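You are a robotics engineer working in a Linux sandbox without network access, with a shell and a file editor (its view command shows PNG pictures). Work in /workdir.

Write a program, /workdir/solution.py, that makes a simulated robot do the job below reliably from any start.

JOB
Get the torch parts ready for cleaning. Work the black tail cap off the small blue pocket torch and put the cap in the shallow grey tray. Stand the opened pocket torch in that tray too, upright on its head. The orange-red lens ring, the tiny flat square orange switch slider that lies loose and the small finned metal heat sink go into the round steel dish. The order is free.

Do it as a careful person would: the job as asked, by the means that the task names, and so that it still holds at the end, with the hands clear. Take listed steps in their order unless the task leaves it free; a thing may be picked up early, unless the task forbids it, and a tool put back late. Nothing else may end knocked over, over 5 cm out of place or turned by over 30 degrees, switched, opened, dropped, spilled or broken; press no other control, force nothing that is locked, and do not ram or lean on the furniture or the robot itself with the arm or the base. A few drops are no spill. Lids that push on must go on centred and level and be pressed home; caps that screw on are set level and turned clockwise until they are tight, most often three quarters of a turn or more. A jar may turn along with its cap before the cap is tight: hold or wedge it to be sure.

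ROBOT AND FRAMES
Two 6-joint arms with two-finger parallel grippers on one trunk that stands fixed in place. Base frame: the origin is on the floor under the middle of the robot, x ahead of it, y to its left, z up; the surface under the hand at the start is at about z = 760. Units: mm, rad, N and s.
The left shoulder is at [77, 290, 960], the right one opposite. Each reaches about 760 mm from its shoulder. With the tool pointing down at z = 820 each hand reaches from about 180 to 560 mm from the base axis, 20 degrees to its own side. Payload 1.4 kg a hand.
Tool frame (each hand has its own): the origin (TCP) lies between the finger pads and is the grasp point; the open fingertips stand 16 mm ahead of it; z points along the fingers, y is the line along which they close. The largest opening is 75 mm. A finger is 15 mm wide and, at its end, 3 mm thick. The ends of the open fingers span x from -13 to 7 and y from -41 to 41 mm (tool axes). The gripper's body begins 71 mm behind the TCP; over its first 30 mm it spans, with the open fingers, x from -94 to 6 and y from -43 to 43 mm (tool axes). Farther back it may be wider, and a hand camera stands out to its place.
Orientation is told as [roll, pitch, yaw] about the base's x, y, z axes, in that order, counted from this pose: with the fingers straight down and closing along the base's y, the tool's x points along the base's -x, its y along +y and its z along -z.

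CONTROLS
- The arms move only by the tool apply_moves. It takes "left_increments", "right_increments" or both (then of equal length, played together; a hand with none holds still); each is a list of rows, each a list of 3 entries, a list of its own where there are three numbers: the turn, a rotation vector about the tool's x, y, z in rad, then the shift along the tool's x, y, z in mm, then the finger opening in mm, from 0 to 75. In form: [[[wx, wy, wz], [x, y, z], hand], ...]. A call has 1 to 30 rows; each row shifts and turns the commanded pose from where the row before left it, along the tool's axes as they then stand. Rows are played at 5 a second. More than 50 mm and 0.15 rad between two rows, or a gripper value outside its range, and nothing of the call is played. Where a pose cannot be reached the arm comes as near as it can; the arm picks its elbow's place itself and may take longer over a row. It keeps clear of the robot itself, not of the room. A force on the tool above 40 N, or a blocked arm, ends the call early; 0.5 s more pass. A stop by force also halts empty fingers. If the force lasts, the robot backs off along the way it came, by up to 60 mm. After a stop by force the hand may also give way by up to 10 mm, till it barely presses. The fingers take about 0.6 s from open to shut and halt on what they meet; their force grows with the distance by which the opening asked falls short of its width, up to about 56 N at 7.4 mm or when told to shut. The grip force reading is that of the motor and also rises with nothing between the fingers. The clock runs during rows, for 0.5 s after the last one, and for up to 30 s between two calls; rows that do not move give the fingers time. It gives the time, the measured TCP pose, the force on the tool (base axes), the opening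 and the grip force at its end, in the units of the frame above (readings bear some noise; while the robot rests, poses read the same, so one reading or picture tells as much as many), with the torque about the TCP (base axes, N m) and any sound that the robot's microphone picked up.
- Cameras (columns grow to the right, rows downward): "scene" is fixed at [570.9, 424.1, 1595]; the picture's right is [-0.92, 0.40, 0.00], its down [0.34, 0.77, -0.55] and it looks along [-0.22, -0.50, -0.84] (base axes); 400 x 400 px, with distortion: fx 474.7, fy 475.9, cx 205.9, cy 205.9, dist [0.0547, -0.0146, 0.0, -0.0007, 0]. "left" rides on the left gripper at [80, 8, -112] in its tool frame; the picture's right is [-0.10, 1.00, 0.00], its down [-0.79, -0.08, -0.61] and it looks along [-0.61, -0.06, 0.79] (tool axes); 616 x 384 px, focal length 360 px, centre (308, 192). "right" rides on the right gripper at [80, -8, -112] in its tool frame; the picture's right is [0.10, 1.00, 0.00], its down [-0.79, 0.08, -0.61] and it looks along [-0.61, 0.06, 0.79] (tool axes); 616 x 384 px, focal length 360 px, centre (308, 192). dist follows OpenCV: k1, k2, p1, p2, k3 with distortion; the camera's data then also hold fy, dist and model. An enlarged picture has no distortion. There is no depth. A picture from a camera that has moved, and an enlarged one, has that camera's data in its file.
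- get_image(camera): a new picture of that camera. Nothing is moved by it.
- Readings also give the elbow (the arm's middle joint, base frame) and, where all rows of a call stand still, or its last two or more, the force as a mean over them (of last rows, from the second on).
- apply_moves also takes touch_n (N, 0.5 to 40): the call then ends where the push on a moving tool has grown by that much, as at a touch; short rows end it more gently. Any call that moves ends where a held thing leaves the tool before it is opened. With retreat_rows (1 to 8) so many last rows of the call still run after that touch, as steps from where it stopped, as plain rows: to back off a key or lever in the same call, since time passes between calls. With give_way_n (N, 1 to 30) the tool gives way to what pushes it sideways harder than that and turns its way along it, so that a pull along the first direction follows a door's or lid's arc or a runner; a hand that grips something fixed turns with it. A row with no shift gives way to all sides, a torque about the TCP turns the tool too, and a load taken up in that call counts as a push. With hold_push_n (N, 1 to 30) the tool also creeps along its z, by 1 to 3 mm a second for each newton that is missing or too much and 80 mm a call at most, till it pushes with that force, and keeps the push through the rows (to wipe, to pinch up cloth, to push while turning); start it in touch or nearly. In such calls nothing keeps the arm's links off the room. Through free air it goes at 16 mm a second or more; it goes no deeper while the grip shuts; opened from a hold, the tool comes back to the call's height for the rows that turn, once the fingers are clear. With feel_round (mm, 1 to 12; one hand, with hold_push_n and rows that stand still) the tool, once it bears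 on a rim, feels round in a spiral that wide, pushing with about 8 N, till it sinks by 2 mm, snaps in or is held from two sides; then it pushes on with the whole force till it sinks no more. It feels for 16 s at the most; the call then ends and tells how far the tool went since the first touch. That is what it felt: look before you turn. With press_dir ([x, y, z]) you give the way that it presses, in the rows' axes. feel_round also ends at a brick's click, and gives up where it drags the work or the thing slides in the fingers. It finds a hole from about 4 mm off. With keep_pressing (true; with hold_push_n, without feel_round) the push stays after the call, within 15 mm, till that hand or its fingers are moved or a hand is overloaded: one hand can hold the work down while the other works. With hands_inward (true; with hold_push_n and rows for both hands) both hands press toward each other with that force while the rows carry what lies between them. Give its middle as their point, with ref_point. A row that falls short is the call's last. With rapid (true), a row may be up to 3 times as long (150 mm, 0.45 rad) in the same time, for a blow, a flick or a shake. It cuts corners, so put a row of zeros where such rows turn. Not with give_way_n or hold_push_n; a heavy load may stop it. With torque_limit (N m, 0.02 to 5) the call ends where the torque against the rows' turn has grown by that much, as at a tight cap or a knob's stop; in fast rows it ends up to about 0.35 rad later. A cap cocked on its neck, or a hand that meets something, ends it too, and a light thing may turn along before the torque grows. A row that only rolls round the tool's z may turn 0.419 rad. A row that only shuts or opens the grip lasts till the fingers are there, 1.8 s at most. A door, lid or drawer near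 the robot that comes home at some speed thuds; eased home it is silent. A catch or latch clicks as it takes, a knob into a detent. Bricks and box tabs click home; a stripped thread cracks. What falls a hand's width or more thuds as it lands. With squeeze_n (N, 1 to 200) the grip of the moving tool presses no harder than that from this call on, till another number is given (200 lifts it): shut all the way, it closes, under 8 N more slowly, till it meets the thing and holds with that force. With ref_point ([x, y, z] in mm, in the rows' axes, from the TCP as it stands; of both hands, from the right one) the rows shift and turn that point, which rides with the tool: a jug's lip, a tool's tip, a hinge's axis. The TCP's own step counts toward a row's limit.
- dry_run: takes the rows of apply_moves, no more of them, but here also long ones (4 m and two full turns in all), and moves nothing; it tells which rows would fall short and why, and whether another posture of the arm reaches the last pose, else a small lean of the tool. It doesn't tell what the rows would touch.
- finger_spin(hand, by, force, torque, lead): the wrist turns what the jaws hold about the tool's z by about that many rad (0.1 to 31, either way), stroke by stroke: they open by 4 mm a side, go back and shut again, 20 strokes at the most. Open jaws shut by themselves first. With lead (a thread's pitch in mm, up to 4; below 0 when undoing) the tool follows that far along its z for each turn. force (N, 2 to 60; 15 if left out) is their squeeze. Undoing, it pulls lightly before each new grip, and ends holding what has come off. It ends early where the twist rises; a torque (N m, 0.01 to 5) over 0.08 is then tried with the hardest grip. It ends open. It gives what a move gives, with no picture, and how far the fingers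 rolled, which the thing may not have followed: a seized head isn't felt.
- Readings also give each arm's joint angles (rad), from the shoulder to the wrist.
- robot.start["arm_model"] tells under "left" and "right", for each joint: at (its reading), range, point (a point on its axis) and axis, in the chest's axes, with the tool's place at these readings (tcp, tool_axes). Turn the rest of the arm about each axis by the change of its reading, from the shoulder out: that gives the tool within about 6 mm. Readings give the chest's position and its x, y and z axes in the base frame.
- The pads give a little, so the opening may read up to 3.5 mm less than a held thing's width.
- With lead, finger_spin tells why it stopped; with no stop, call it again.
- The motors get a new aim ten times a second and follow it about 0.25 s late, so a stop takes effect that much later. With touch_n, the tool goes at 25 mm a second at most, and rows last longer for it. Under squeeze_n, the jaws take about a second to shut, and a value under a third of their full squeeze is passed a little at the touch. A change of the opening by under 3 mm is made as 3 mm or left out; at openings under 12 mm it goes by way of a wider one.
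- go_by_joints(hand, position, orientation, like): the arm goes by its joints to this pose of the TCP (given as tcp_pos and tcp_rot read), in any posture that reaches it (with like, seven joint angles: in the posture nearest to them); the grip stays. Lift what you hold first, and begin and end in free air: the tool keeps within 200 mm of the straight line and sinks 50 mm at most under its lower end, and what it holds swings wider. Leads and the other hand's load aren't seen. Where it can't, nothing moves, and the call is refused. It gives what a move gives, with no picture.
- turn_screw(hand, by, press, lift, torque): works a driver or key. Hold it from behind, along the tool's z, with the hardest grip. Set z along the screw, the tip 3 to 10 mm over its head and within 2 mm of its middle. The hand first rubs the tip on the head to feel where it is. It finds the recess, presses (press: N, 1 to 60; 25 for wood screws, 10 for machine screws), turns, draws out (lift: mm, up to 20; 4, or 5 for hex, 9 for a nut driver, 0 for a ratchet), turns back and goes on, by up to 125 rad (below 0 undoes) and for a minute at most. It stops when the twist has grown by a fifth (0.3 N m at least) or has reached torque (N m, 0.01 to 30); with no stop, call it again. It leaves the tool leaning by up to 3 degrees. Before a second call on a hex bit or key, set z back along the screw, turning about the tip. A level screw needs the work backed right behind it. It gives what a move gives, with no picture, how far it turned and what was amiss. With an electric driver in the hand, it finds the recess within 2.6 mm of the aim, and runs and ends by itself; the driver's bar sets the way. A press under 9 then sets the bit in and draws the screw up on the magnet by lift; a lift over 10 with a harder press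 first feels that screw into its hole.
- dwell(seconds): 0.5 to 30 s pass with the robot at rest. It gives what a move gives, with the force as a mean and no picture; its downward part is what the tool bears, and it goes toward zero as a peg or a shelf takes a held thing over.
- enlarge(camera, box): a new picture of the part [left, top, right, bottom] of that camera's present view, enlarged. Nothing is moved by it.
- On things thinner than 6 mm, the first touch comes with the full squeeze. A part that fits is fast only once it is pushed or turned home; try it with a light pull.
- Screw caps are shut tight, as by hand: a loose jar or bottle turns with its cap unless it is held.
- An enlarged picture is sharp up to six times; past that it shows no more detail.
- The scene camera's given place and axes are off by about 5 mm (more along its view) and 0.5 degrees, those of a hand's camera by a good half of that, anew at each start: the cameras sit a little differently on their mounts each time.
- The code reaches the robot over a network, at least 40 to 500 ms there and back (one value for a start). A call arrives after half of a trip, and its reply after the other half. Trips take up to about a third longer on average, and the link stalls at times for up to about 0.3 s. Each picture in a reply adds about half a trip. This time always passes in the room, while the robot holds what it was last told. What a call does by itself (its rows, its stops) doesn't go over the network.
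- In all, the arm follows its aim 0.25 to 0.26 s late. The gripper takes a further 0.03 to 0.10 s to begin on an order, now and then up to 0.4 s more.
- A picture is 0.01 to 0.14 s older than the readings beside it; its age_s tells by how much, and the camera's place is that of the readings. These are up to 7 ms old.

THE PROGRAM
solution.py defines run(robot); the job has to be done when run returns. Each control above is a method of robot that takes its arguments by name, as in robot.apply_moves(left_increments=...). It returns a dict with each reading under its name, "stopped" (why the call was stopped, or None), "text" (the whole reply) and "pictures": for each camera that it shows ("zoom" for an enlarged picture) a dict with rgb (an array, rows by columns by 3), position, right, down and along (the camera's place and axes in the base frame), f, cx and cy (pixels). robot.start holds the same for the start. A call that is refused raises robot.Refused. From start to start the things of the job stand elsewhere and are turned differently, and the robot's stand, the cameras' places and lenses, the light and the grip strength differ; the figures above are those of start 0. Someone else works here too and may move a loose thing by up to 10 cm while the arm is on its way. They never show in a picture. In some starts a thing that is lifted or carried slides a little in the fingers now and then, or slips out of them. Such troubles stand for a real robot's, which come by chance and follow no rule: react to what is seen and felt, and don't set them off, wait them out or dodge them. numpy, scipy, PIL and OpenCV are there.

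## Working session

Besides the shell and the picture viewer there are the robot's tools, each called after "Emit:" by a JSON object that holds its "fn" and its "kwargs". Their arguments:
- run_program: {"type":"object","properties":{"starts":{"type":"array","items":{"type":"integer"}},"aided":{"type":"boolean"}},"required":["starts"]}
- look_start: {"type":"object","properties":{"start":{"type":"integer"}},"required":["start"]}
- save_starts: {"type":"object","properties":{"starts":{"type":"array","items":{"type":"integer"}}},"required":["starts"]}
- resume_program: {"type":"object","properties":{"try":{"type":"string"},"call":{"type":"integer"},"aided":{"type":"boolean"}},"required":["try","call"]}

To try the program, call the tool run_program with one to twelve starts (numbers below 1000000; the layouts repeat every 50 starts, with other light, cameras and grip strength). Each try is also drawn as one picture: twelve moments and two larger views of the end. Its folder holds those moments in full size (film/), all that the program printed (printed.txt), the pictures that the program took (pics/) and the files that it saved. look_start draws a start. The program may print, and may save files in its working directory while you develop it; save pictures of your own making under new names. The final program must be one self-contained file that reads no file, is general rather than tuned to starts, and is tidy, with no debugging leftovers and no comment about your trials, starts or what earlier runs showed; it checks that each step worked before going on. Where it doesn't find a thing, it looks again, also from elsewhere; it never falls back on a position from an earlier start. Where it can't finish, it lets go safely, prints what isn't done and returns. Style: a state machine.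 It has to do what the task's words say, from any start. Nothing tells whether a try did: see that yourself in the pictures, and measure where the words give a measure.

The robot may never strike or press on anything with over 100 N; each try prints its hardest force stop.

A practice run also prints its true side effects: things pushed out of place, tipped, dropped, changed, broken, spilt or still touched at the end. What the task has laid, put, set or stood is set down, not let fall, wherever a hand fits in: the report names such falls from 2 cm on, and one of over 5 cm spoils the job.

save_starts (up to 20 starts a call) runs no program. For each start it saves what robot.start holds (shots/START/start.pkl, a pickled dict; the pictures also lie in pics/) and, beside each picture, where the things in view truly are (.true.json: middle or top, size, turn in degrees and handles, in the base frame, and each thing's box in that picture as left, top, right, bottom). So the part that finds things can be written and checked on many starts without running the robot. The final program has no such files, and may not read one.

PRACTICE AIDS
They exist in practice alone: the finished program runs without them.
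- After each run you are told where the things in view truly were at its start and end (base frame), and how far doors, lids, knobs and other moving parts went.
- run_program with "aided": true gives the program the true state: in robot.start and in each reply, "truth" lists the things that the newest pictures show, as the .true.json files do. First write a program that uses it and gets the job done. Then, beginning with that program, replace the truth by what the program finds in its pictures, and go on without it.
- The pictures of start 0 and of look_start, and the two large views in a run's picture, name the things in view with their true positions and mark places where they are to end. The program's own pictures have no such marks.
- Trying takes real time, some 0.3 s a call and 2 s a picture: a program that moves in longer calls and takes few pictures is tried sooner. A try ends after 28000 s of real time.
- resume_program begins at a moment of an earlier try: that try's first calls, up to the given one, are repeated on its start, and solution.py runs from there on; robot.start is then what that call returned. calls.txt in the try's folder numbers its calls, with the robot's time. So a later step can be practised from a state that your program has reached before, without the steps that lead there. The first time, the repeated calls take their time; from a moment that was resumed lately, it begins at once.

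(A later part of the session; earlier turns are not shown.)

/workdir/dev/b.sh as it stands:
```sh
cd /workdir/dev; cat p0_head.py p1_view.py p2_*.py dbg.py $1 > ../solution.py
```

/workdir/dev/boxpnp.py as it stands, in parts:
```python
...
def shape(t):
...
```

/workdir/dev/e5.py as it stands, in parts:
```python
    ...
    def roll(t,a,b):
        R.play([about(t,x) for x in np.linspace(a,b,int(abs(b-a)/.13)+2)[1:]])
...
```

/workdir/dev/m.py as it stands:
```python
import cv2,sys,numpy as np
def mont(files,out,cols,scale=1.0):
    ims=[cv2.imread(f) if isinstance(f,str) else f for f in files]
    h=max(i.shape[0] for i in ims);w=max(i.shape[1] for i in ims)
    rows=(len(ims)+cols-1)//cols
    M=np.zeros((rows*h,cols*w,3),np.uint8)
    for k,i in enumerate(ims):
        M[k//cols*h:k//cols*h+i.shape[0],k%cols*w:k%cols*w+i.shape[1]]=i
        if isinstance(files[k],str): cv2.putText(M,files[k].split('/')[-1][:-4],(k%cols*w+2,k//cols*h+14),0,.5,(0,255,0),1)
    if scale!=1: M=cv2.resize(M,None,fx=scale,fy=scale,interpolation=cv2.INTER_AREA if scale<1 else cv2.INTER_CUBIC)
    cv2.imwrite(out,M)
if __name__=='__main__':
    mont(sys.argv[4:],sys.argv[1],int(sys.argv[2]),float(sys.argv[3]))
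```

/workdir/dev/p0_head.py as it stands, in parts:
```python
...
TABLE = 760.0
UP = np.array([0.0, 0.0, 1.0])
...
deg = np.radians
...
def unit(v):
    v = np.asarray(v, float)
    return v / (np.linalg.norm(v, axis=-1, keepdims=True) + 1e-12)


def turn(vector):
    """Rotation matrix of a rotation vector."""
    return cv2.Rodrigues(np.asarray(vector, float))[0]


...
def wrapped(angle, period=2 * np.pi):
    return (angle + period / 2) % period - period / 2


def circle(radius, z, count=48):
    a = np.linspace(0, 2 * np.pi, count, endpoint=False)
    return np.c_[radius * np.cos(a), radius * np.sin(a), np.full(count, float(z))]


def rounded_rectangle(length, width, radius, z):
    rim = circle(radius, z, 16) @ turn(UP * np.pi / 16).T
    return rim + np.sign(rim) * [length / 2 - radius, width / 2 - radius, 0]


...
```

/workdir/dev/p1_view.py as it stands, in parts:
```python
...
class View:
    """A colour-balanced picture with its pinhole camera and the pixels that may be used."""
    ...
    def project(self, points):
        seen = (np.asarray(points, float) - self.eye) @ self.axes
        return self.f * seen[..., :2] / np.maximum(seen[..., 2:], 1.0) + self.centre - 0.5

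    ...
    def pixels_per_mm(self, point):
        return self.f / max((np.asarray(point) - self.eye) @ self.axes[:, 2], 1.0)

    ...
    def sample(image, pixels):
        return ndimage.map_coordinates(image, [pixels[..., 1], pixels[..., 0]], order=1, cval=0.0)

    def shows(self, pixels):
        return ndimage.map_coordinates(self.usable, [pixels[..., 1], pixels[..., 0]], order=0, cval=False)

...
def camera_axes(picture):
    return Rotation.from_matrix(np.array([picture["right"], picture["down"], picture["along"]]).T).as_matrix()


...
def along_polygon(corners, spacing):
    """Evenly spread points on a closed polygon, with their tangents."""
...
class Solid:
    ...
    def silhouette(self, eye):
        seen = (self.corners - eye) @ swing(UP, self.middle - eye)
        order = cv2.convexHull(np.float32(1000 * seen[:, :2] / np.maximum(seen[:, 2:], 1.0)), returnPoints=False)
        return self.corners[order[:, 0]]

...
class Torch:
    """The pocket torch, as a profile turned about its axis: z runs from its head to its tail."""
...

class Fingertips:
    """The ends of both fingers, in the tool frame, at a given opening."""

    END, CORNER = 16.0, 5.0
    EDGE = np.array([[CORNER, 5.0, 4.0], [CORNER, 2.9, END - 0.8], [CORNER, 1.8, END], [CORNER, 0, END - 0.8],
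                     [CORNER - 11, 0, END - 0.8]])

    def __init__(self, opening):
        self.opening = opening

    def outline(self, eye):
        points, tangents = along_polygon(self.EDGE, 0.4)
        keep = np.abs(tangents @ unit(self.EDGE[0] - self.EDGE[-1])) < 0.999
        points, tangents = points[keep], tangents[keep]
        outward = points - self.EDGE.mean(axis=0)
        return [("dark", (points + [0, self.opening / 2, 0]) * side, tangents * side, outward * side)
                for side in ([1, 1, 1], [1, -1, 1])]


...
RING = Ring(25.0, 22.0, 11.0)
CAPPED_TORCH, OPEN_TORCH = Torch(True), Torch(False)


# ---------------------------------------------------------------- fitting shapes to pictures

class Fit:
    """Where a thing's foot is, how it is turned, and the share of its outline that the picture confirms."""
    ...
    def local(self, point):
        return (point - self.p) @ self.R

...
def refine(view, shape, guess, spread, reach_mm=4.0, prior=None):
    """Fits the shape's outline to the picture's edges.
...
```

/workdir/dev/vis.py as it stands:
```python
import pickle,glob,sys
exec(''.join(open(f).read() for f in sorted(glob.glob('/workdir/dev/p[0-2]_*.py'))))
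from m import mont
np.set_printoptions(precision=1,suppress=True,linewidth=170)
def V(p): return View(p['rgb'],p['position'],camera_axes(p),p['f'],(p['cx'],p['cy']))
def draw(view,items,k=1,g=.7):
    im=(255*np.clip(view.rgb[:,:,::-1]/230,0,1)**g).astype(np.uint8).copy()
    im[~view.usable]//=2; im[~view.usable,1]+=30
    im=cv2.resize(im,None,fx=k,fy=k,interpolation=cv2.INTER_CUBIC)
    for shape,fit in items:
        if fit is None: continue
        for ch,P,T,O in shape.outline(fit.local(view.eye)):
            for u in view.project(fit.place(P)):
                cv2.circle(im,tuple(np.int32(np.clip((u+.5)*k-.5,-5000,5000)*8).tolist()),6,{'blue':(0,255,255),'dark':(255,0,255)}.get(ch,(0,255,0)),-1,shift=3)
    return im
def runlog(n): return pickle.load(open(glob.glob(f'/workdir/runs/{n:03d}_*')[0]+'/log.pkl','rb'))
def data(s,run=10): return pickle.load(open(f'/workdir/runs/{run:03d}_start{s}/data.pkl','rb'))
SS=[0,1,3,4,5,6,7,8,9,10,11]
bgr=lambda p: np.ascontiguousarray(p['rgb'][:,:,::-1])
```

View /workdir/dev/a.png

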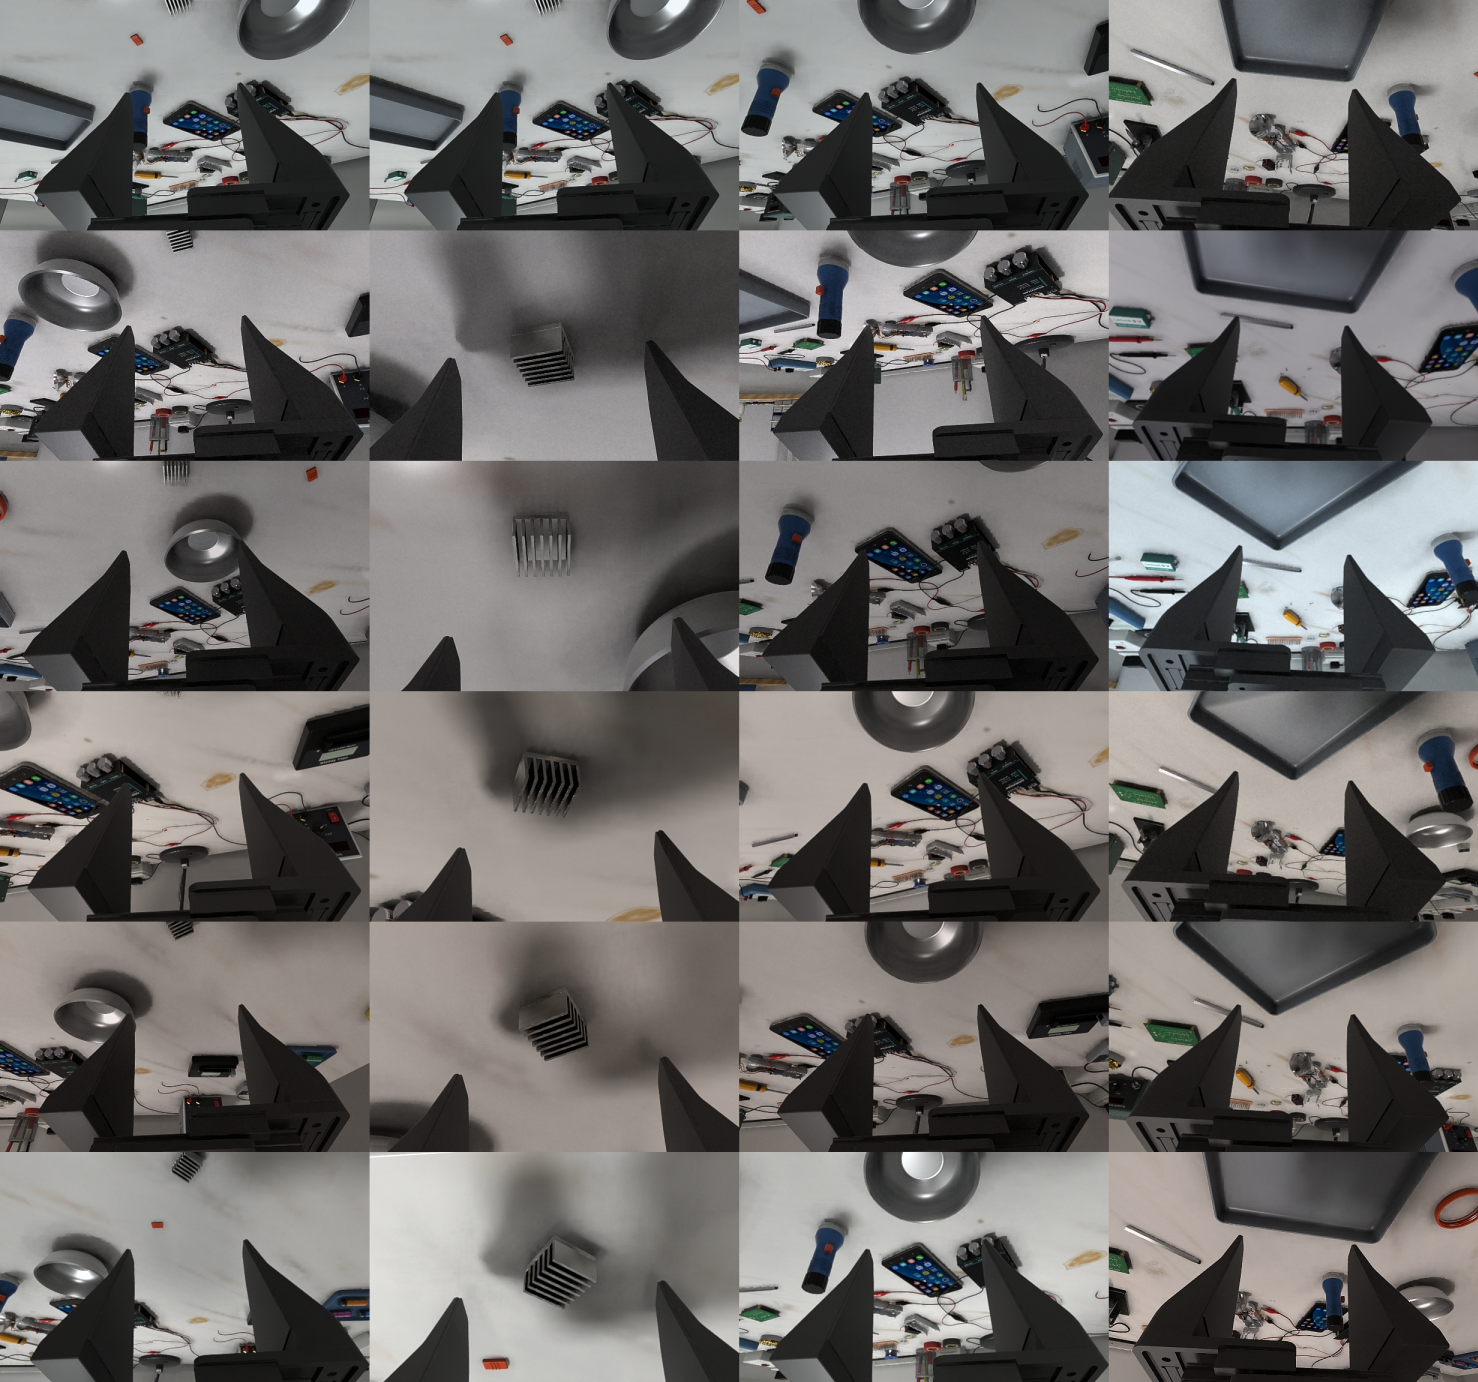

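```bash
cd /workdir/dev; python3 - <<'EOF'
s=open('p1_view.py').read()
s=s.replace('''class Fingertips:''','''class Vessel:
    """A dish or tray, seen by the two edges of its rim."""

    def __init__(self, rims, height, floor, yaws):
        self.top, self.floor, self.yaws = height, floor, yaws
        self.radius = float(np.linalg.norm(rims[0][:, :2], axis=1).max())
        self.middle = np.array([0, 0, height / 2])
        self.edges = [along_polygon(rim, 3.0) for rim in rims]
        self.grain = 1.5

    def outline(self, eye):
        return [("any", points, tangents, np.cross(tangents, UP)) for points, tangents in self.edges]


class HeatSink:
    """A block of upright fins that run along its y."""

    SIZE, FINS, FIN, PLATE = np.array([22.0, 20.0, 13.0]), 7, 1.0, 2.5
    top, radius, middle, grain, yaws = 13.0, 15.0, np.array([0, 0, 6.5]), 0.3, deg(np.arange(0, 180, 4))

    def outline(self, eye):
        width, length, height = self.SIZE
        faces = np.add.outer(np.linspace(-0.5, 0.5, self.FINS) * (width - self.FIN), [-self.FIN / 2, self.FIN / 2])
        side, end = np.sign(eye[0]) * width / 2, np.sign(eye[1]) * length / 2
        lines = [([x, -end, height], [x, end, height]) for x in faces.ravel()]
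        lines += [([x, end, self.PLATE], [x, end, height]) for x in faces.ravel()]
        lines += [([side, -end, 0], [side, end, 0]), ([side, -end, 0], [side, -end, height]),
                  ([-side, end, 0], [side, end, 0])]
        stretches = []
        for a, b in np.array(lines):
            points = np.linspace(a, b, int(np.linalg.norm(b - a)) + 1)
            tangents = np.tile(unit(b - a), (len(points), 1))
            stretches.append((points, tangents, np.cross(tangents, eye - points)))
        return [("any", *map(np.vstack, zip(*stretches)))]


class Fingertips:''')
s=s.replace('''CAPPED_TORCH, OPEN_TORCH = Torch(True), Torch(False)
''','''CAPPED_TORCH, OPEN_TORCH = Torch(True), Torch(False)
HEAT_SINK = HeatSink()
DISH = Vessel([circle(50, 40.5), circle(47.5, 40.5)], 40.5, 3.0, [0.0])
TRAY = Vessel([rounded_rectangle(200, 150, 11, 24.5), rounded_rectangle(194, 144, 8, 24.5)], 24.5, 4.0,
              deg(np.arange(0, 180, 2.5)))
''')
s+='''

class Plan:
    """A picture laid out on a level plane, with the direction of its edges (as a doubled angle)."""

    def __init__(self, view, low, high, z, grain):
        self.low, self.z, self.grain, self.eye = np.asarray(low, float), z, grain, view.eye
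        x, y = np.meshgrid(*(np.arange(a, b, grain) for a, b in zip(low, high)))
        places = np.dstack([x, y, np.full_like(x, z)])
        pixels = view.project(places)
        scale = view.pixels_per_mm(places[len(x) // 2, x.shape[1] // 2]) * grain
        image = view.sample(cv2.GaussianBlur(view.channels["any"], (0, 0), max(0.4 * scale - 0.4, 0.1)), pixels)
        shown = view.shows(pixels) & ((places - view.eye) @ view.axes[:, 2] > 1)
        self.shown = np.float32(cv2.erode(np.uint8(shown), np.ones((5, 5), np.uint8)))
        gx, gy = (cv2.Sobel(image, cv2.CV_32F, *order) / 8 for order in ((1, 0), (0, 1)))
        faint = (1.6 / min(max(1 / scale, 1.0), 3.0)) ** 2
        self.field = np.dstack([gx * gx - gy * gy, 2 * gx * gy]) * (self.shown / (gx * gx + gy * gy + faint))[..., None]

    def place(self, cell):
        return np.r_[self.low + np.asarray(cell, float) * self.grain, self.z]

    def cast(self, points):
        """Where points in space show in the plan, in cells."""
        sight = points - self.eye
        return ((self.eye + sight * ((self.z - self.eye[2]) / sight[:, 2:]))[:, :2] - self.low) / self.grain

    def match(self, shape, fit):
        """For each shift of the fit: how well the edges agree with its outline. Also the cell of no shift."""
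        points, tangents = (np.vstack([stretch[k] for stretch in shape.outline(fit.local(self.eye))]) for k in (1, 2))
        cells = self.cast(fit.place(points))
        across = unit(self.cast(fit.place(points + 0.1 * tangents)) - cells) @ [1j, -1]
        cells = np.round(cells).astype(int)
        corner = cells.min(axis=0)
        columns, rows = (cells - corner).T
        pattern = np.zeros((rows.max() + 1, columns.max() + 1, 3), np.float32)
        np.add.at(pattern, (rows, columns), np.c_[(across ** 2).real, (across ** 2).imag, np.ones(len(rows))])
        if any(np.greater(pattern.shape[:2], self.shown.shape)):
            return np.zeros((1, 1)), corner
        agreement = cv2.matchTemplate(self.field, pattern[..., :2].copy(), cv2.TM_CCORR)
        shown = cv2.matchTemplate(self.shown, pattern[..., 2].copy(), cv2.TM_CCORR)
        return agreement / (0.75 * shown + 0.25 * len(rows)), corner


def find_outlined(view, shape, guess, within_mm, yaws=None):
    """The best match of a thing's edges on the table near the guess; its support tells how good that is."""
    z = guess.p[2] + shape.top
    half = np.asarray(within_mm) + shape.radius + 15
    plan = Plan(view, guess.p[:2] - half, guess.p[:2] + half, z, shape.grain)
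    best = Fit(guess.p, guess.R)
    for yaw in shape.yaws if yaws is None else yaws:
        score, corner = plan.match(shape, Fit(guess.p, turn(UP * yaw)))
        _, top, _, cell = cv2.minMaxLoc(score)
        if top > best.support:
            best = Fit(guess.p + np.r_[(cell - corner) * plan.grain, 0], turn(UP * yaw), top)
    return best
'''
open('p1_view.py','w').write(s)
EOF
cat >> vis.py <<'EOF'
def tfit(d,name):
    t=d['truth'][name];return Fit([t['centre'][0],t['centre'][1],TABLE],turn(UP*deg(t['yaw'])))
def HV(e):
    p=list(e[0].values())[0];return View(p['rgb'],e[1],camera_axes(p),p['f'],(p['cx'],p['cy']),e[2])
def crop(v,im,pt,r,k=1):
    c=((v.project(pt)+.5)*k).astype(int);im=cv2.copyMakeBorder(im,r+500,r+500,r+500,r+500,0);c=np.clip(c+500,0,None)
    return im[c[1]:c[1]+2*r,c[0]:c[0]+2*r]
EOF
cat > t.py <<'EOF'
from vis import *
import time
ims=[]
for s in SS:
    d=data(s);g=tfit(d,'used heat sink');t0=time.time()
    v=V(d['z used heat sink']);f=find_outlined(v,HEAT_SINK,g,30)
    o=[s,'scene',f.p-g.p,round(np.degrees(wrapped(f.yaw-g.yaw,np.pi))),round(f.support,2)]
    ims.append(crop(v,draw(v,[(HEAT_SINK,f)],2),f.place([0,0,7]),120,2))
    if len(d['h used heat sink'])>1:
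        v=HV(d['h used heat sink'][-1]);f=find_outlined(v,HEAT_SINK,g,30)
        o+=['hand',f.p-g.p,round(np.degrees(wrapped(f.yaw-g.yaw,np.pi))),round(f.support,2)]
        ims.append(crop(v,draw(v,[(HEAT_SINK,f)],1),f.place([0,0,7]),120,1))
    print(*o,round(time.time()-t0,1))
mont(ims,'a.png',6)
EOF
python3 t.py
```

```text
Traceback (most recent call last):
  File "/workdir/dev/t.py", line 6, in <module>
    v=V(d['z used heat sink']);f=find_outlined(v,HEAT_SINK,g,30)
                                 ~~~~~~~~~~~~~^^^^^^^^^^^^^^^^^^
  File "<string>", line 511, in find_outlined
  File "<string>", line 499, in match
cv2.error: OpenCV(4.12.0) /io/opencv/modules/imgproc/src/templmatch.cpp:1168: error: (-215:Assertion failed) (depth == CV_8U || depth == CV_32F) && type == _templ.type() && _img.dims() <= 2 in function 'matchTemplate'
```

View /workdir/dev/a.png

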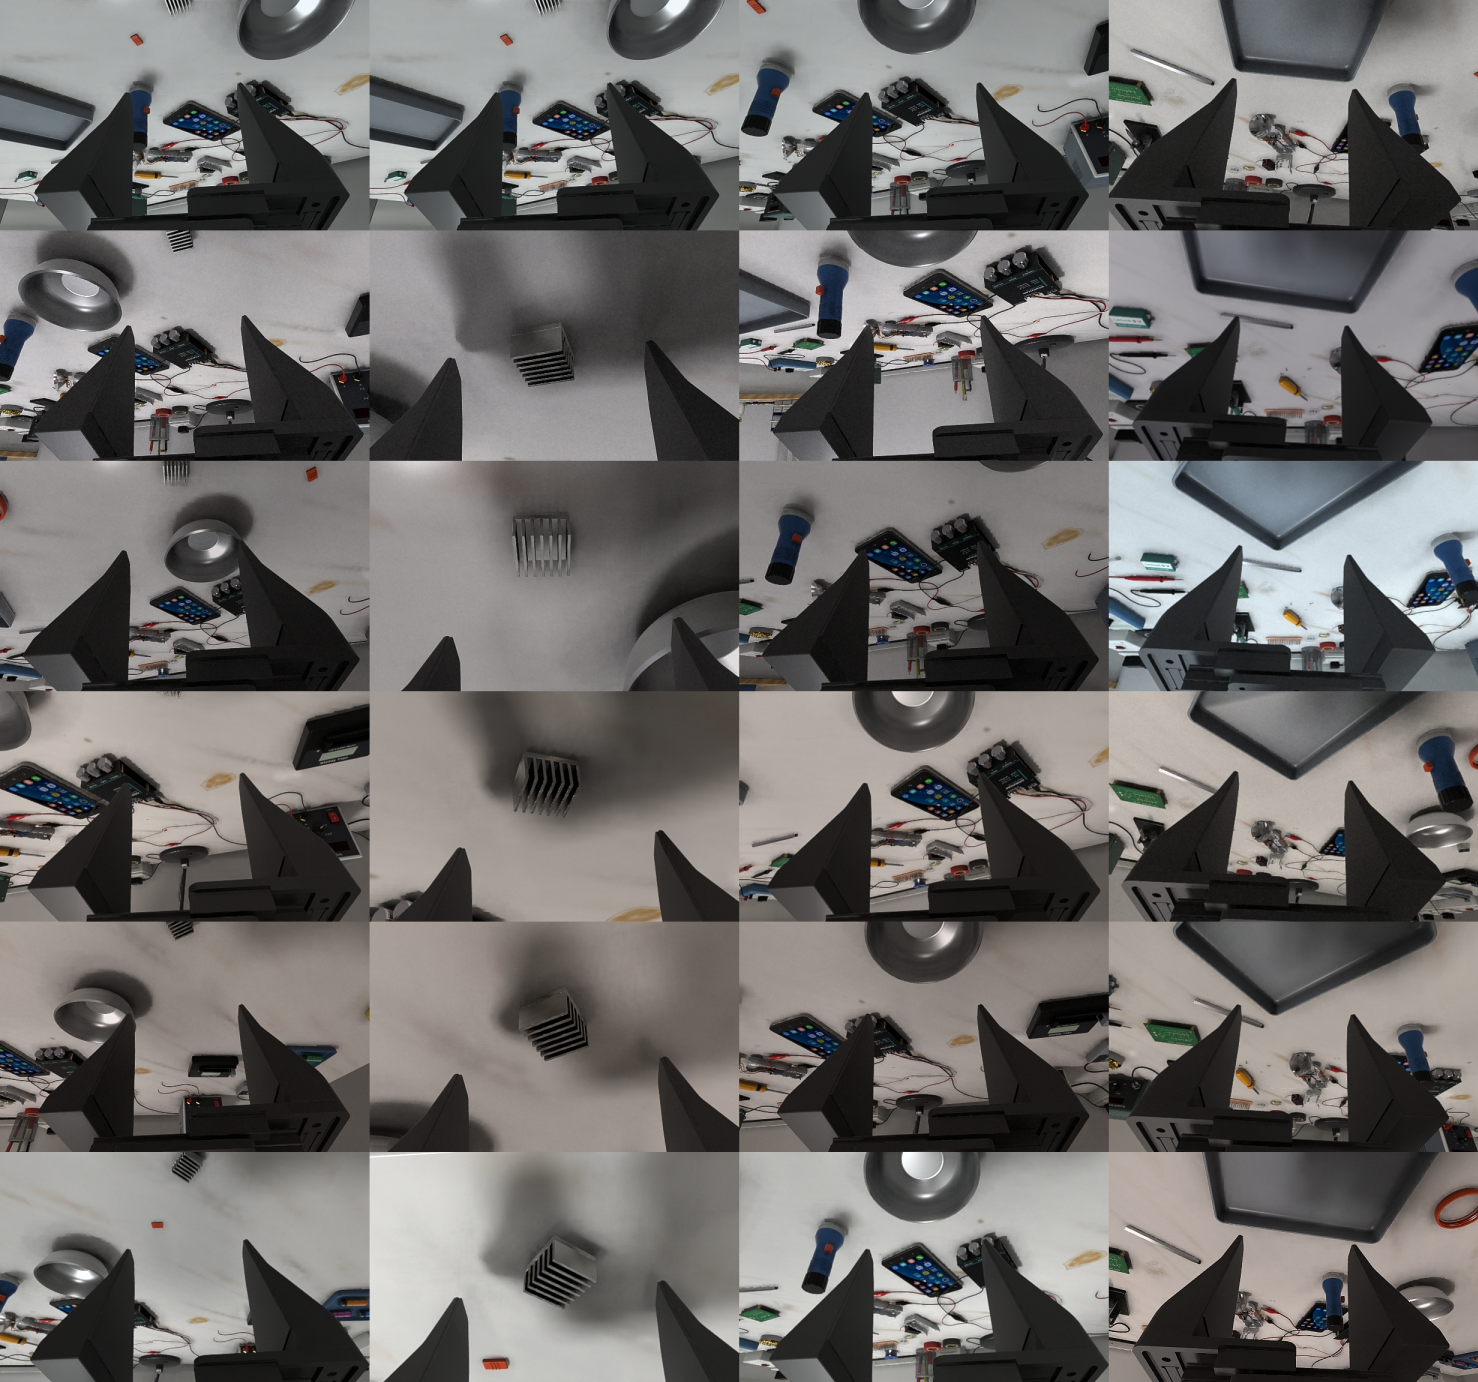

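```bash
cd /workdir/dev; sed -i 's|faint = (1.6 / min(max(1 / scale, 1.0), 3.0)) \*\* 2|faint = float(1.6 * np.clip(scale, 0.33, 1.0)) ** 2|' p1_view.py; python3 t.py
```

```text
0 scene [-2.4  3.6  0. ] 2 0.67 0.5
1 scene [ -6.3 -12.3   0. ] -1 0.77 hand [ 8.4 -7.5  0. ] -1 0.59 1.0
3 scene [ 6.3 -2.7  0. ] 2 0.69 hand [ 3.  -0.3  0. ] -2 0.76 0.9
4 scene [-0.3  2.7  0. ] 1 0.77 hand [ 6.9 -9.9  0. ] -3 0.57 1.0
5 scene [ 0.9 13.8  0. ] -1 0.77 hand [-1.2 -3.3  0. ] 7 0.59 1.0
6 scene [4.5 5.1 0. ] -2 0.78 hand [2.4 1.2 0. ] -2 0.74 1.0
7 scene [-22.5   5.4   0. ] 1 0.79 hand [-1.8 -0.6  0. ] -3 0.62 0.9
8 scene [-8.7 -5.4  0. ] 2 0.73 hand [ 6.6 -0.6  0. ] -2 0.66 1.0
9 scene [6.3 1.5 0. ] 1 0.75 hand [-0.3  0.3  0. ] 1 0.7 0.9
10 scene [-5.1 13.5  0. ] -1 0.65 hand [8.7 0.  0. ] -5 0.77 1.0
11 scene [2.4 4.2 0. ] 0 0.76 hand [1.5 0.3 0. ] 4 0.7 1.0
```

View /workdir/dev/a.png

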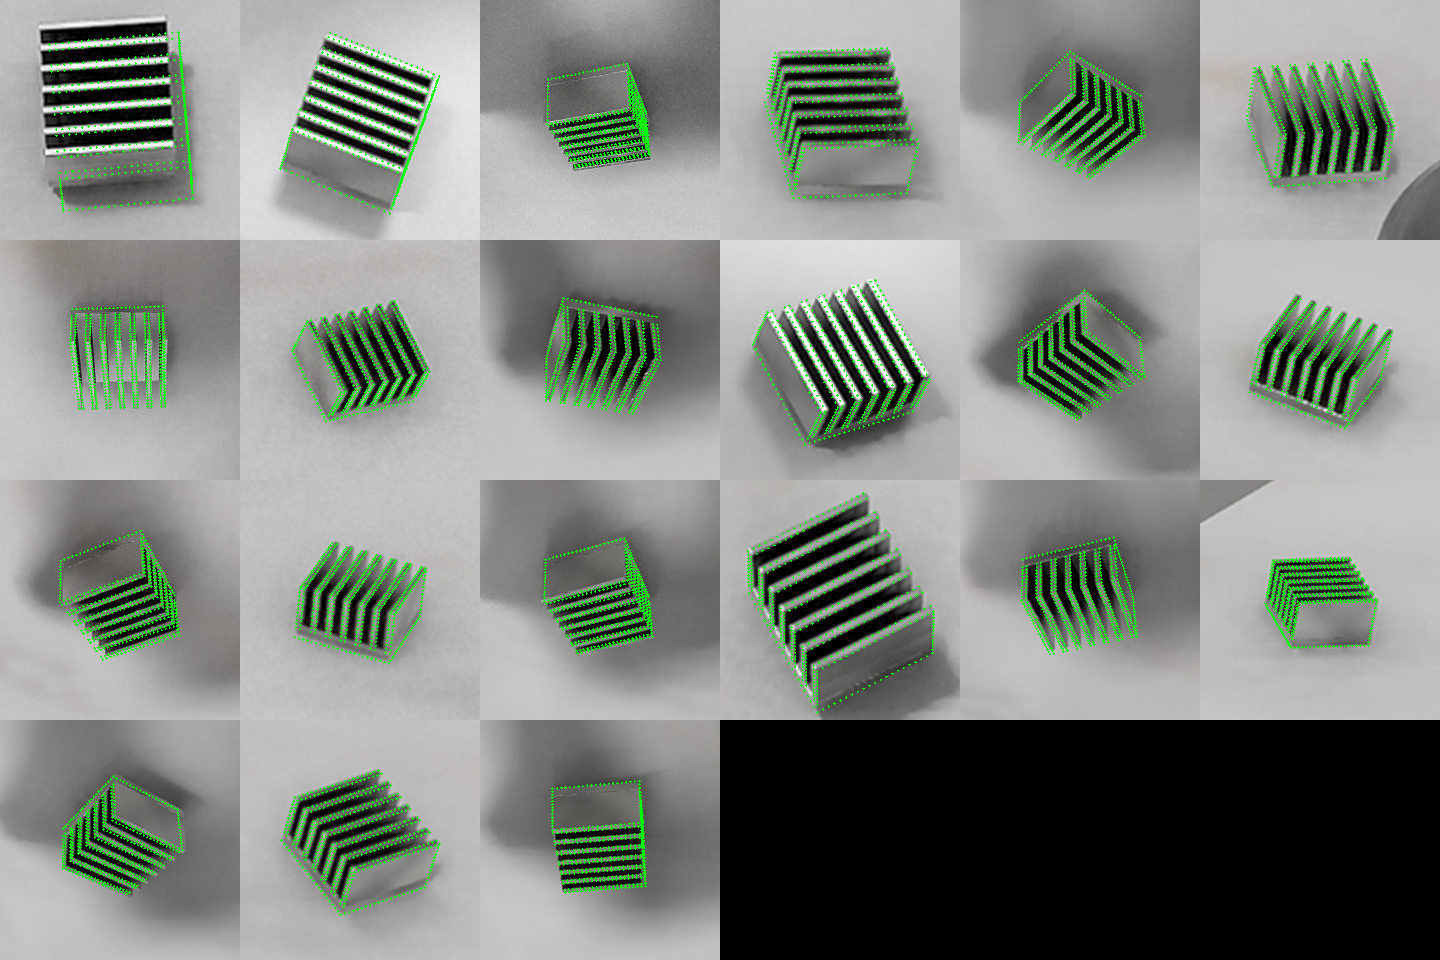

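```bash
cd /workdir/dev; python3 - <<'EOF'
s=open('p1_view.py').read()
s=s.replace('''        if any(np.greater(pattern.shape[:2], self.shown.shape)):''','''        pattern /= np.maximum(pattern[..., 2:], 1)
        if any(np.greater(pattern.shape[:2], self.shown.shape)):''')
s=s.replace("0.25 * len(rows)), corner","0.25 * pattern[..., 2].sum()), corner")
open('p1_view.py','w').write(s)
EOF
cat >> vis.py <<'EOF'
def mosaic(tiles):
    f=tiles[0]['f']
    corners=np.array([[-t['cx']*f/t['f'],-t['cy']*f/t['f']] for t in tiles]);lo=corners.min(0);size=np.ceil(corners.max(0)+400-lo).astype(int)
    rgb=np.zeros((size[1],size[0],4),np.uint8)
    for t,c in zip(tiles,corners):
        k=f/t['f'];M=np.c_[np.eye(2)*k,c-lo+.5*k-.5]
        cv2.warpAffine(np.dstack([t['rgb'],np.ones((400,400),np.uint8)]),M,tuple(size),rgb,cv2.INTER_LINEAR,cv2.BORDER_TRANSPARENT)
    return View(rgb[...,:3],tiles[0]['position'],camera_axes(tiles[0]),f,-lo,rgb[...,3]>0)
EOF
cat > t.py <<'EOF'
from vis import *
import time
ims=[]
for s in SS:
    d=data(s);v=mosaic(d['tiles']);o=[s];items=[]
    for name,sh in (('steel dish',DISH),('parts tray',TRAY)):
        g=tfit(d,name);t0=time.time()
        f=find_outlined(v,sh,Fit([510,-50,TABLE],np.eye(3)),[230,450]);items.append((sh,f))
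        o+=[name[-4:],f.p-g.p,round(np.degrees(wrapped(f.yaw-g.yaw,np.pi))),round(f.support,2),round(time.time()-t0,1)]
        u=v.usable.copy();c=np.int32(v.project(f.place(sh.edges[0][0]*[1.1,1.1,1])));m=np.ones(u.shape,np.uint8);cv2.fillConvexPoly(m,cv2.convexHull(c),0);v.usable=u&(m>0)
        o+=['2nd',round(find_outlined(v,sh,Fit([510,-50,TABLE],np.eye(3)),[230,450]).support,2)];v.usable=u
    print(*o)
    ims.append(draw(v,items))
mont(ims[:6],'a.png',3,.4)
EOF
python3 t.py
```

```text
0 dish [-3.  -1.5  0. ] 88 0.87 0.1 2nd 0.71 tray [-0.5  5.   0. ] 0 0.84 1.2 2nd 0.58
1 dish [ -5.5 -11.5   0. ] 55 0.75 0.0 2nd 0.7 tray [-5.  -8.5  0. ] 1 0.84 1.2 2nd 0.6
3 dish [ 4.5 -3.   0. ] -59 0.73 0.0 2nd 0.7 tray [ 4.5 -0.5  0. ] -1 0.85 1.2 2nd 0.72
4 dish [1. 3. 0.] 12 0.82 0.1 2nd 0.71 tray [1.  0.5 0. ] 1 0.82 1.2 2nd 0.46
5 dish [ 0.5 14.5  0. ] -58 0.8 0.0 2nd 0.39 tray [-0.5 15.5  0. ] 0 0.84 1.2 2nd 0.64
6 dish [4.5 7.  0. ] 78 0.76 0.0 2nd 0.69 tray [9.5 7.5 0. ] 0 0.85 1.2 2nd 0.6
7 dish [-19.   5.   0.] 56 0.77 0.0 2nd 0.67 tray [ 8. -3.  0.] -1 0.78 1.2 2nd 0.58
8 dish [-8.5 -5.5  0. ] 0 0.81 0.0 2nd 0.7 tray [-4.5 -4.   0. ] -1 0.74 1.2 2nd 0.64
9 dish [ 8.5 -3.   0. ] 16 0.86 0.0 2nd 0.77 tray [ 9. -3.  0.] 0 0.84 1.2 2nd 0.57
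10 dish [-2.5  9.5  0. ] -63 0.77 0.0 2nd 0.6 tray [-2.5  7.5  0. ] -1 0.68 1.2 2nd 0.49
11 dish [2. 3. 0.] 52 0.8 0.1 2nd 0.58 tray [2.5 3.5 0. ] 0 0.85 1.3 2nd 0.49
```

```bash
cd /workdir/dev; sed -i "s|o+=\['2nd',round(find_outlined(v,sh,Fit(\[510,-50,TABLE\],np.eye(3)),\[230,450\]).support,2)\]|f2=find_outlined(v,sh,Fit([510,-50,TABLE],np.eye(3)),[230,450]);items.append((sh,f2));o+=['2nd',f2.p,round(f2.support,2)]|; s|mont(ims\[:6\],'a.png',3,.4)|mont([ims[2],ims[7]],'a.png',2,.6)|" t.py; python3 t.py | cut -c1-200
```

```text
0 dish [-3.  -1.5  0. ] 88 0.87 0.1 2nd [525. 208. 760.] 0.71 tray [-0.5  5.   0. ] 0 0.84 1.2 2nd [ 451.5 -189.5  760. ] 0.58
1 dish [ -5.5 -11.5   0. ] 55 0.75 0.0 2nd [622.5   1.  760. ] 0.7 tray [-5.  -8.5  0. ] 1 0.84 1.2 2nd [ 600.  -342.5  760. ] 0.6
3 dish [ 4.5 -3.   0. ] -59 0.73 0.0 2nd [588.  236.5 760. ] 0.7 tray [ 4.5 -0.5  0. ] -1 0.85 1.2 2nd [ 492. -254.  760.] 0.72
4 dish [1. 3. 0.] 12 0.82 0.0 2nd [600.  73. 760.] 0.71 tray [1.  0.5 0. ] 1 0.82 1.3 2nd [ 222. -386.  760.] 0.46
5 dish [ 0.5 14.5  0. ] -58 0.8 0.0 2nd [ 324. -140.  760.] 0.39 tray [-0.5 15.5  0. ] 0 0.84 1.2 2nd [ 273.  -537.5  760. ] 0.64
6 dish [4.5 7.  0. ] 78 0.76 0.0 2nd [559.5 254.5 760. ] 0.69 tray [9.5 7.5 0. ] 0 0.85 1.2 2nd [ 489.  -249.5  760. ] 0.6
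7 dish [-19.   5.   0.] 56 0.77 0.0 2nd [514.5 248.5 760. ] 0.67 tray [ 8. -3.  0.] -1 0.78 1.2 2nd [ 436.5 -243.5  760. ] 0.58
8 dish [-8.5 -5.5  0. ] 0 0.81 0.0 2nd [610.5 170.5 760. ] 0.7 tray [-4.5 -4.   0. ] -1 0.74 1.2 2nd [ 279.  -399.5  760. ] 0.64
9 dish [ 8.5 -3.   0. ] 16 0.86 0.0 2nd [568.5  83.5 760. ] 0.77 tray [ 9. -3.  0.] 0 0.84 1.2 2nd [ 513. -290.  760.] 0.57
10 dish [-2.5  9.5  0. ] -63 0.77 0.0 2nd [567.  97. 760.] 0.6 tray [-2.5  7.5  0. ] -1 0.68 1.1 2nd [ 466.5 -188.   760. ] 0.49
11 dish [2. 3. 0.] 52 0.8 0.0 2nd [670.5 152.5 760. ] 0.58 tray [2.5 3.5 0. ] 0 0.85 1.2 2nd [ 547.5 -237.5  760. ] 0.49
```

View /workdir/dev/a.png

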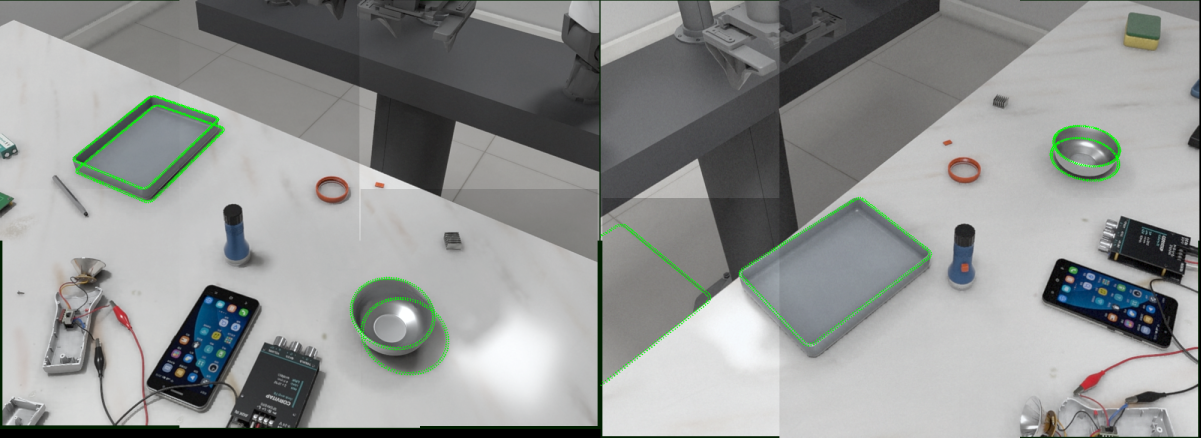

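```bash
cd /workdir/dev; python3 - <<'EOF'
s=open('p1_view.py').read()
a=s.index('class Vessel:');b=s.index('class HeatSink:')
s=s[:a]+'''class Vessel(Solid):
    """A dish or tray, seen by the two edges of its rim, the edge of its floor and its silhouette."""

    grain = 1.2

    def __init__(self, outer, inner, floor, wall, yaws):
        super().__init__([outer] + wall, "any", 3.0)
        self.top, self.floor, self.yaws, self.mouth = outer[0, 2], floor[0, 2], yaws, inner
        self.rims = [along_polygon(rim, self.spacing) for rim in (outer, inner)]
        self.floor_edge = along_polygon(floor, self.spacing)

    def holds(self, points):
        """How far inside the mouth these points lie, seen from above."""
        sides = unit(np.roll(self.mouth, -1, axis=0) - self.mouth)
        return np.sum((points[..., None, :] - self.mouth) * np.cross(UP, sides), axis=-1).min(axis=-1)

    def outline(self, eye):
        points, tangents = self.floor_edge
        open_to_view = self.holds(points + (eye - points) * (self.top - self.floor) / (eye[2] - self.floor)) > 0
        wall, along = along_polygon(self.silhouette(eye), self.spacing)
        low = wall[:, 2] < self.top - 3
        edges = self.rims + [(points[open_to_view], tangents[open_to_view]), (wall[low], along[low])]
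        return [("any", points, tangents, unit(points - self.middle)) for points, tangents in edges]


'''+s[b:]
a=s.index('DISH = Vessel');b=s.index('\n\n\n',a)
s=s[:a]+'''DISH = Vessel(circle(50, 40.5), circle(47.5, 40.5), circle(19, 3),
              [circle(48.5, 28), circle(44, 16), circle(35, 6), circle(22, 0)], [0.0])
TRAY = Vessel(rounded_rectangle(200, 150, 11, 24.5), rounded_rectangle(194, 144, 8, 24.5),
              rounded_rectangle(188, 138, 8, 4), [rounded_rectangle(196, 146, 11, 0.5)], deg(np.arange(0, 180, 2)))'''+s[b:]
open('p1_view.py','w').write(s)
EOF
cat > t.py <<'EOF'
from vis import *
import time
ims=[]
for s in [0,1,4,7]:
    d=data(s);g=tfit(d,'steel dish');v=V(d['z steel dish'])
    f=find_outlined(v,DISH,g,40);f2=refine(v,DISH,f,[20,20,8,.02,.02,.01],2);print(s,f.p-g.p,round(f.support,2),f2.p-g.p,round(f2.support,2))
    ims.append(draw(v,[(DISH,f2)]))
for s in [0,1,4,7]:
    d=data(s);g=tfit(d,'parts tray');v=mosaic(d['tiles'])
    f=find_outlined(v,TRAY,g,40);f2=refine(v,TRAY,f,[20,20,8,.02,.02,.1],2);print(s,f.p-g.p,round(f.support,2),f2.p-g.p,round(f2.support,2))
    ims.append(crop(v,draw(v,[(TRAY,f2)],1.6),f.p,200,1.6))
for s in [0,1,4,7]:
    d=data(s);g=tfit(d,'parts tray');v=HV(d['h parts tray'][0])
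    f=find_outlined(v,TRAY,g,40);f2=refine(v,TRAY,f,[20,20,8,.06,.06,.1],4);print(s,f.p-g.p,round(f.support,2),f2.p-g.p,round(f2.support,2),round(f2.shown,2))
    ims.append(draw(v,[(TRAY,f2)])[:250,108:508])
mont(ims,'a.png',4,.9)
EOF
python3 t.py
```

```text
0 [-2.4 -2.4  0. ] 0.88 [ -2.5  -5.3 -10.4] 0.54
1 [ -7.2 -12.    0. ] 0.71 [ -6.9 -12.5   0.8] 0.51
4 [0.  2.4 0. ] 0.72 [ -7.7  12.6 -10.5] 0.49
7 [-19.2   4.8   0. ] 0.72 [-17.4   3.4   2. ] 0.54
0 [0. 6. 0.] 0.73 [-2.5 -0.6 -8.4] 0.7
1 [-4.8 -8.4  0. ] 0.75 [-4.5 -8.6  2. ] 0.65
4 [1.2 1.2 0. ] 0.7 [ 8.1 -1.   8.1] 0.6
7 [-10.8  -4.8   0. ] 0.68 [ 0.1 -4.8 14.9] 0.69
0 [0.  4.8 0. ] 0.68 [ 3.4  5.6 -4.1] 0.63 0.49
1 [12.  -4.8  0. ] 0.73 [10.3 -5.   0.9] 0.6 0.54
4 [ 3.6 -8.4  0. ] 0.75 [ 0.5 -6.   1.4] 0.64 0.52
7 [13.2  8.4  0. ] 0.64 [11.6  7.7 -0.7] 0.62 0.49
```

View /workdir/dev/a.png

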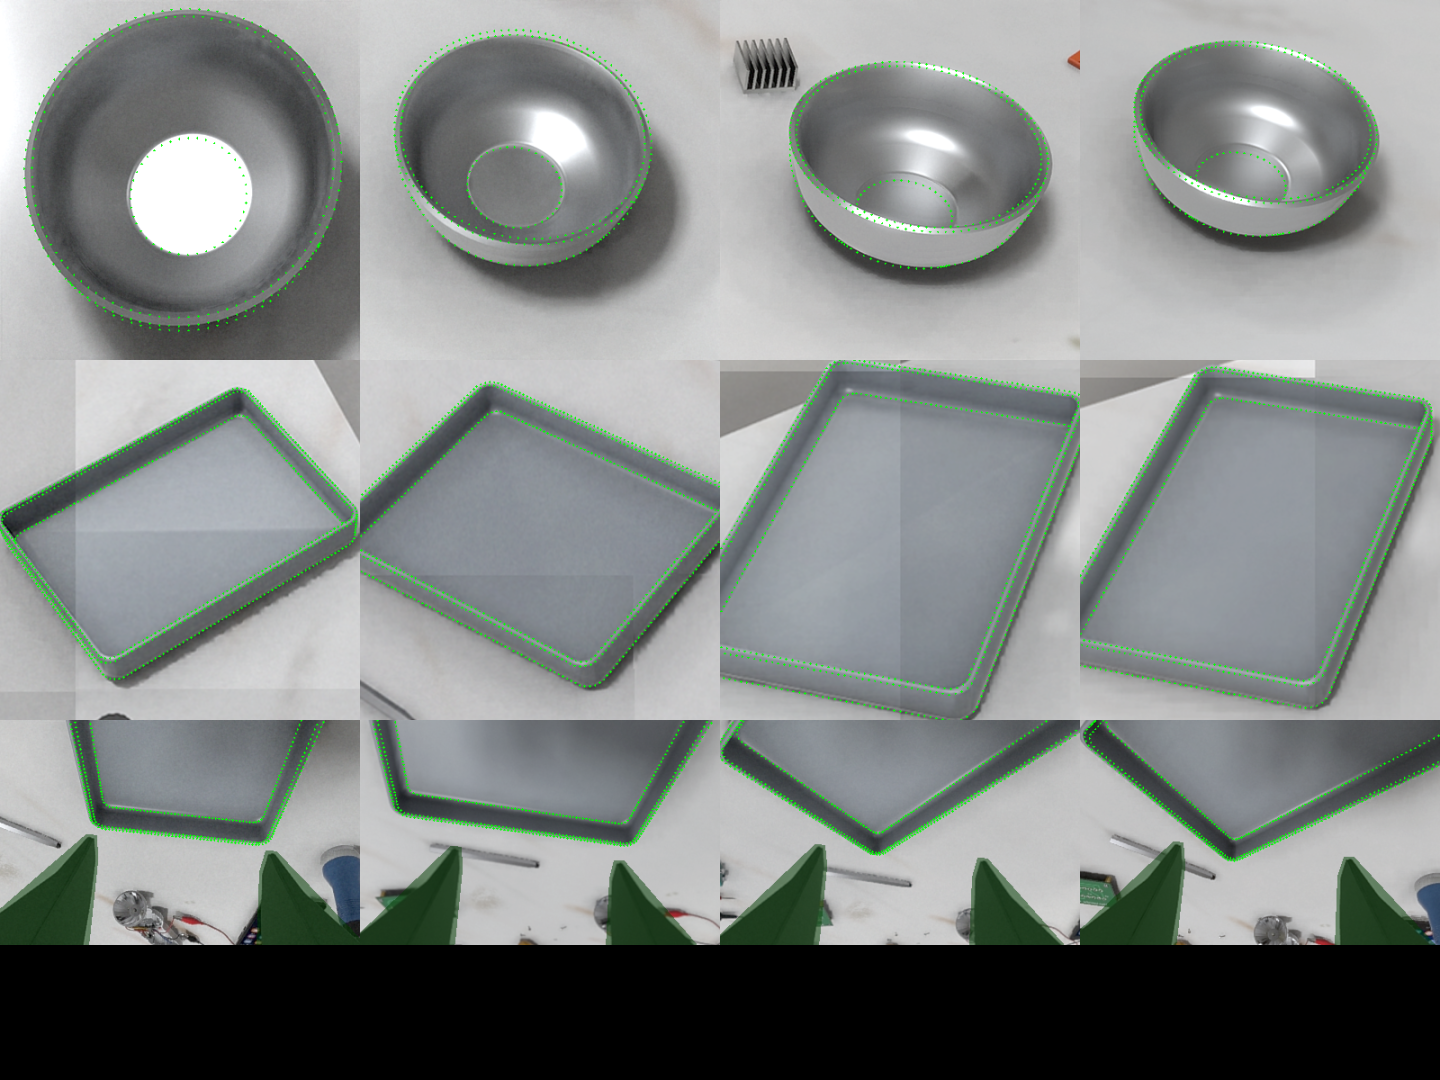

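```bash
cd /workdir/dev; cat > t.py <<'EOF'
from vis import *
from scipy.optimize import minimize
P=[]
for s in SS:
    d=data(s);g=tfit(d,'steel dish');v=V(d['z steel dish']);f=find_outlined(v,DISH,g,40)
    P.append((Plan(v,f.p[:2]-75,f.p[:2]+75,800.5,.4),f))
def sc(x):
    D=Vessel(circle(x[0],40.5),circle(x[1],40.5),circle(x[2],x[3]),[circle(x[4],28),circle(x[5],16),circle(x[6],6),circle(20,0)],[0.])
    return np.mean([p.match(D,f)[0].max() for p,f in P])
x=np.array([50,47.5,19,3,48.5,44,35.]);b=sc(x)
for st in (2,1,1,.5,.5,.25):
    for i in range(7):
        for sg in (1,-1):
            while 1:
                y=x.copy();y[i]+=sg*st*(.5 if i<2 else 1);c=sc(y)
                if c>b:x,b=y,c
                else:break
print(x.tolist(),b)
EOF
python3 t.py
```

```text
[48.375, 48.25, 20.0, 5.5, 47.25, 43.75, 32.25] 0.739933
```

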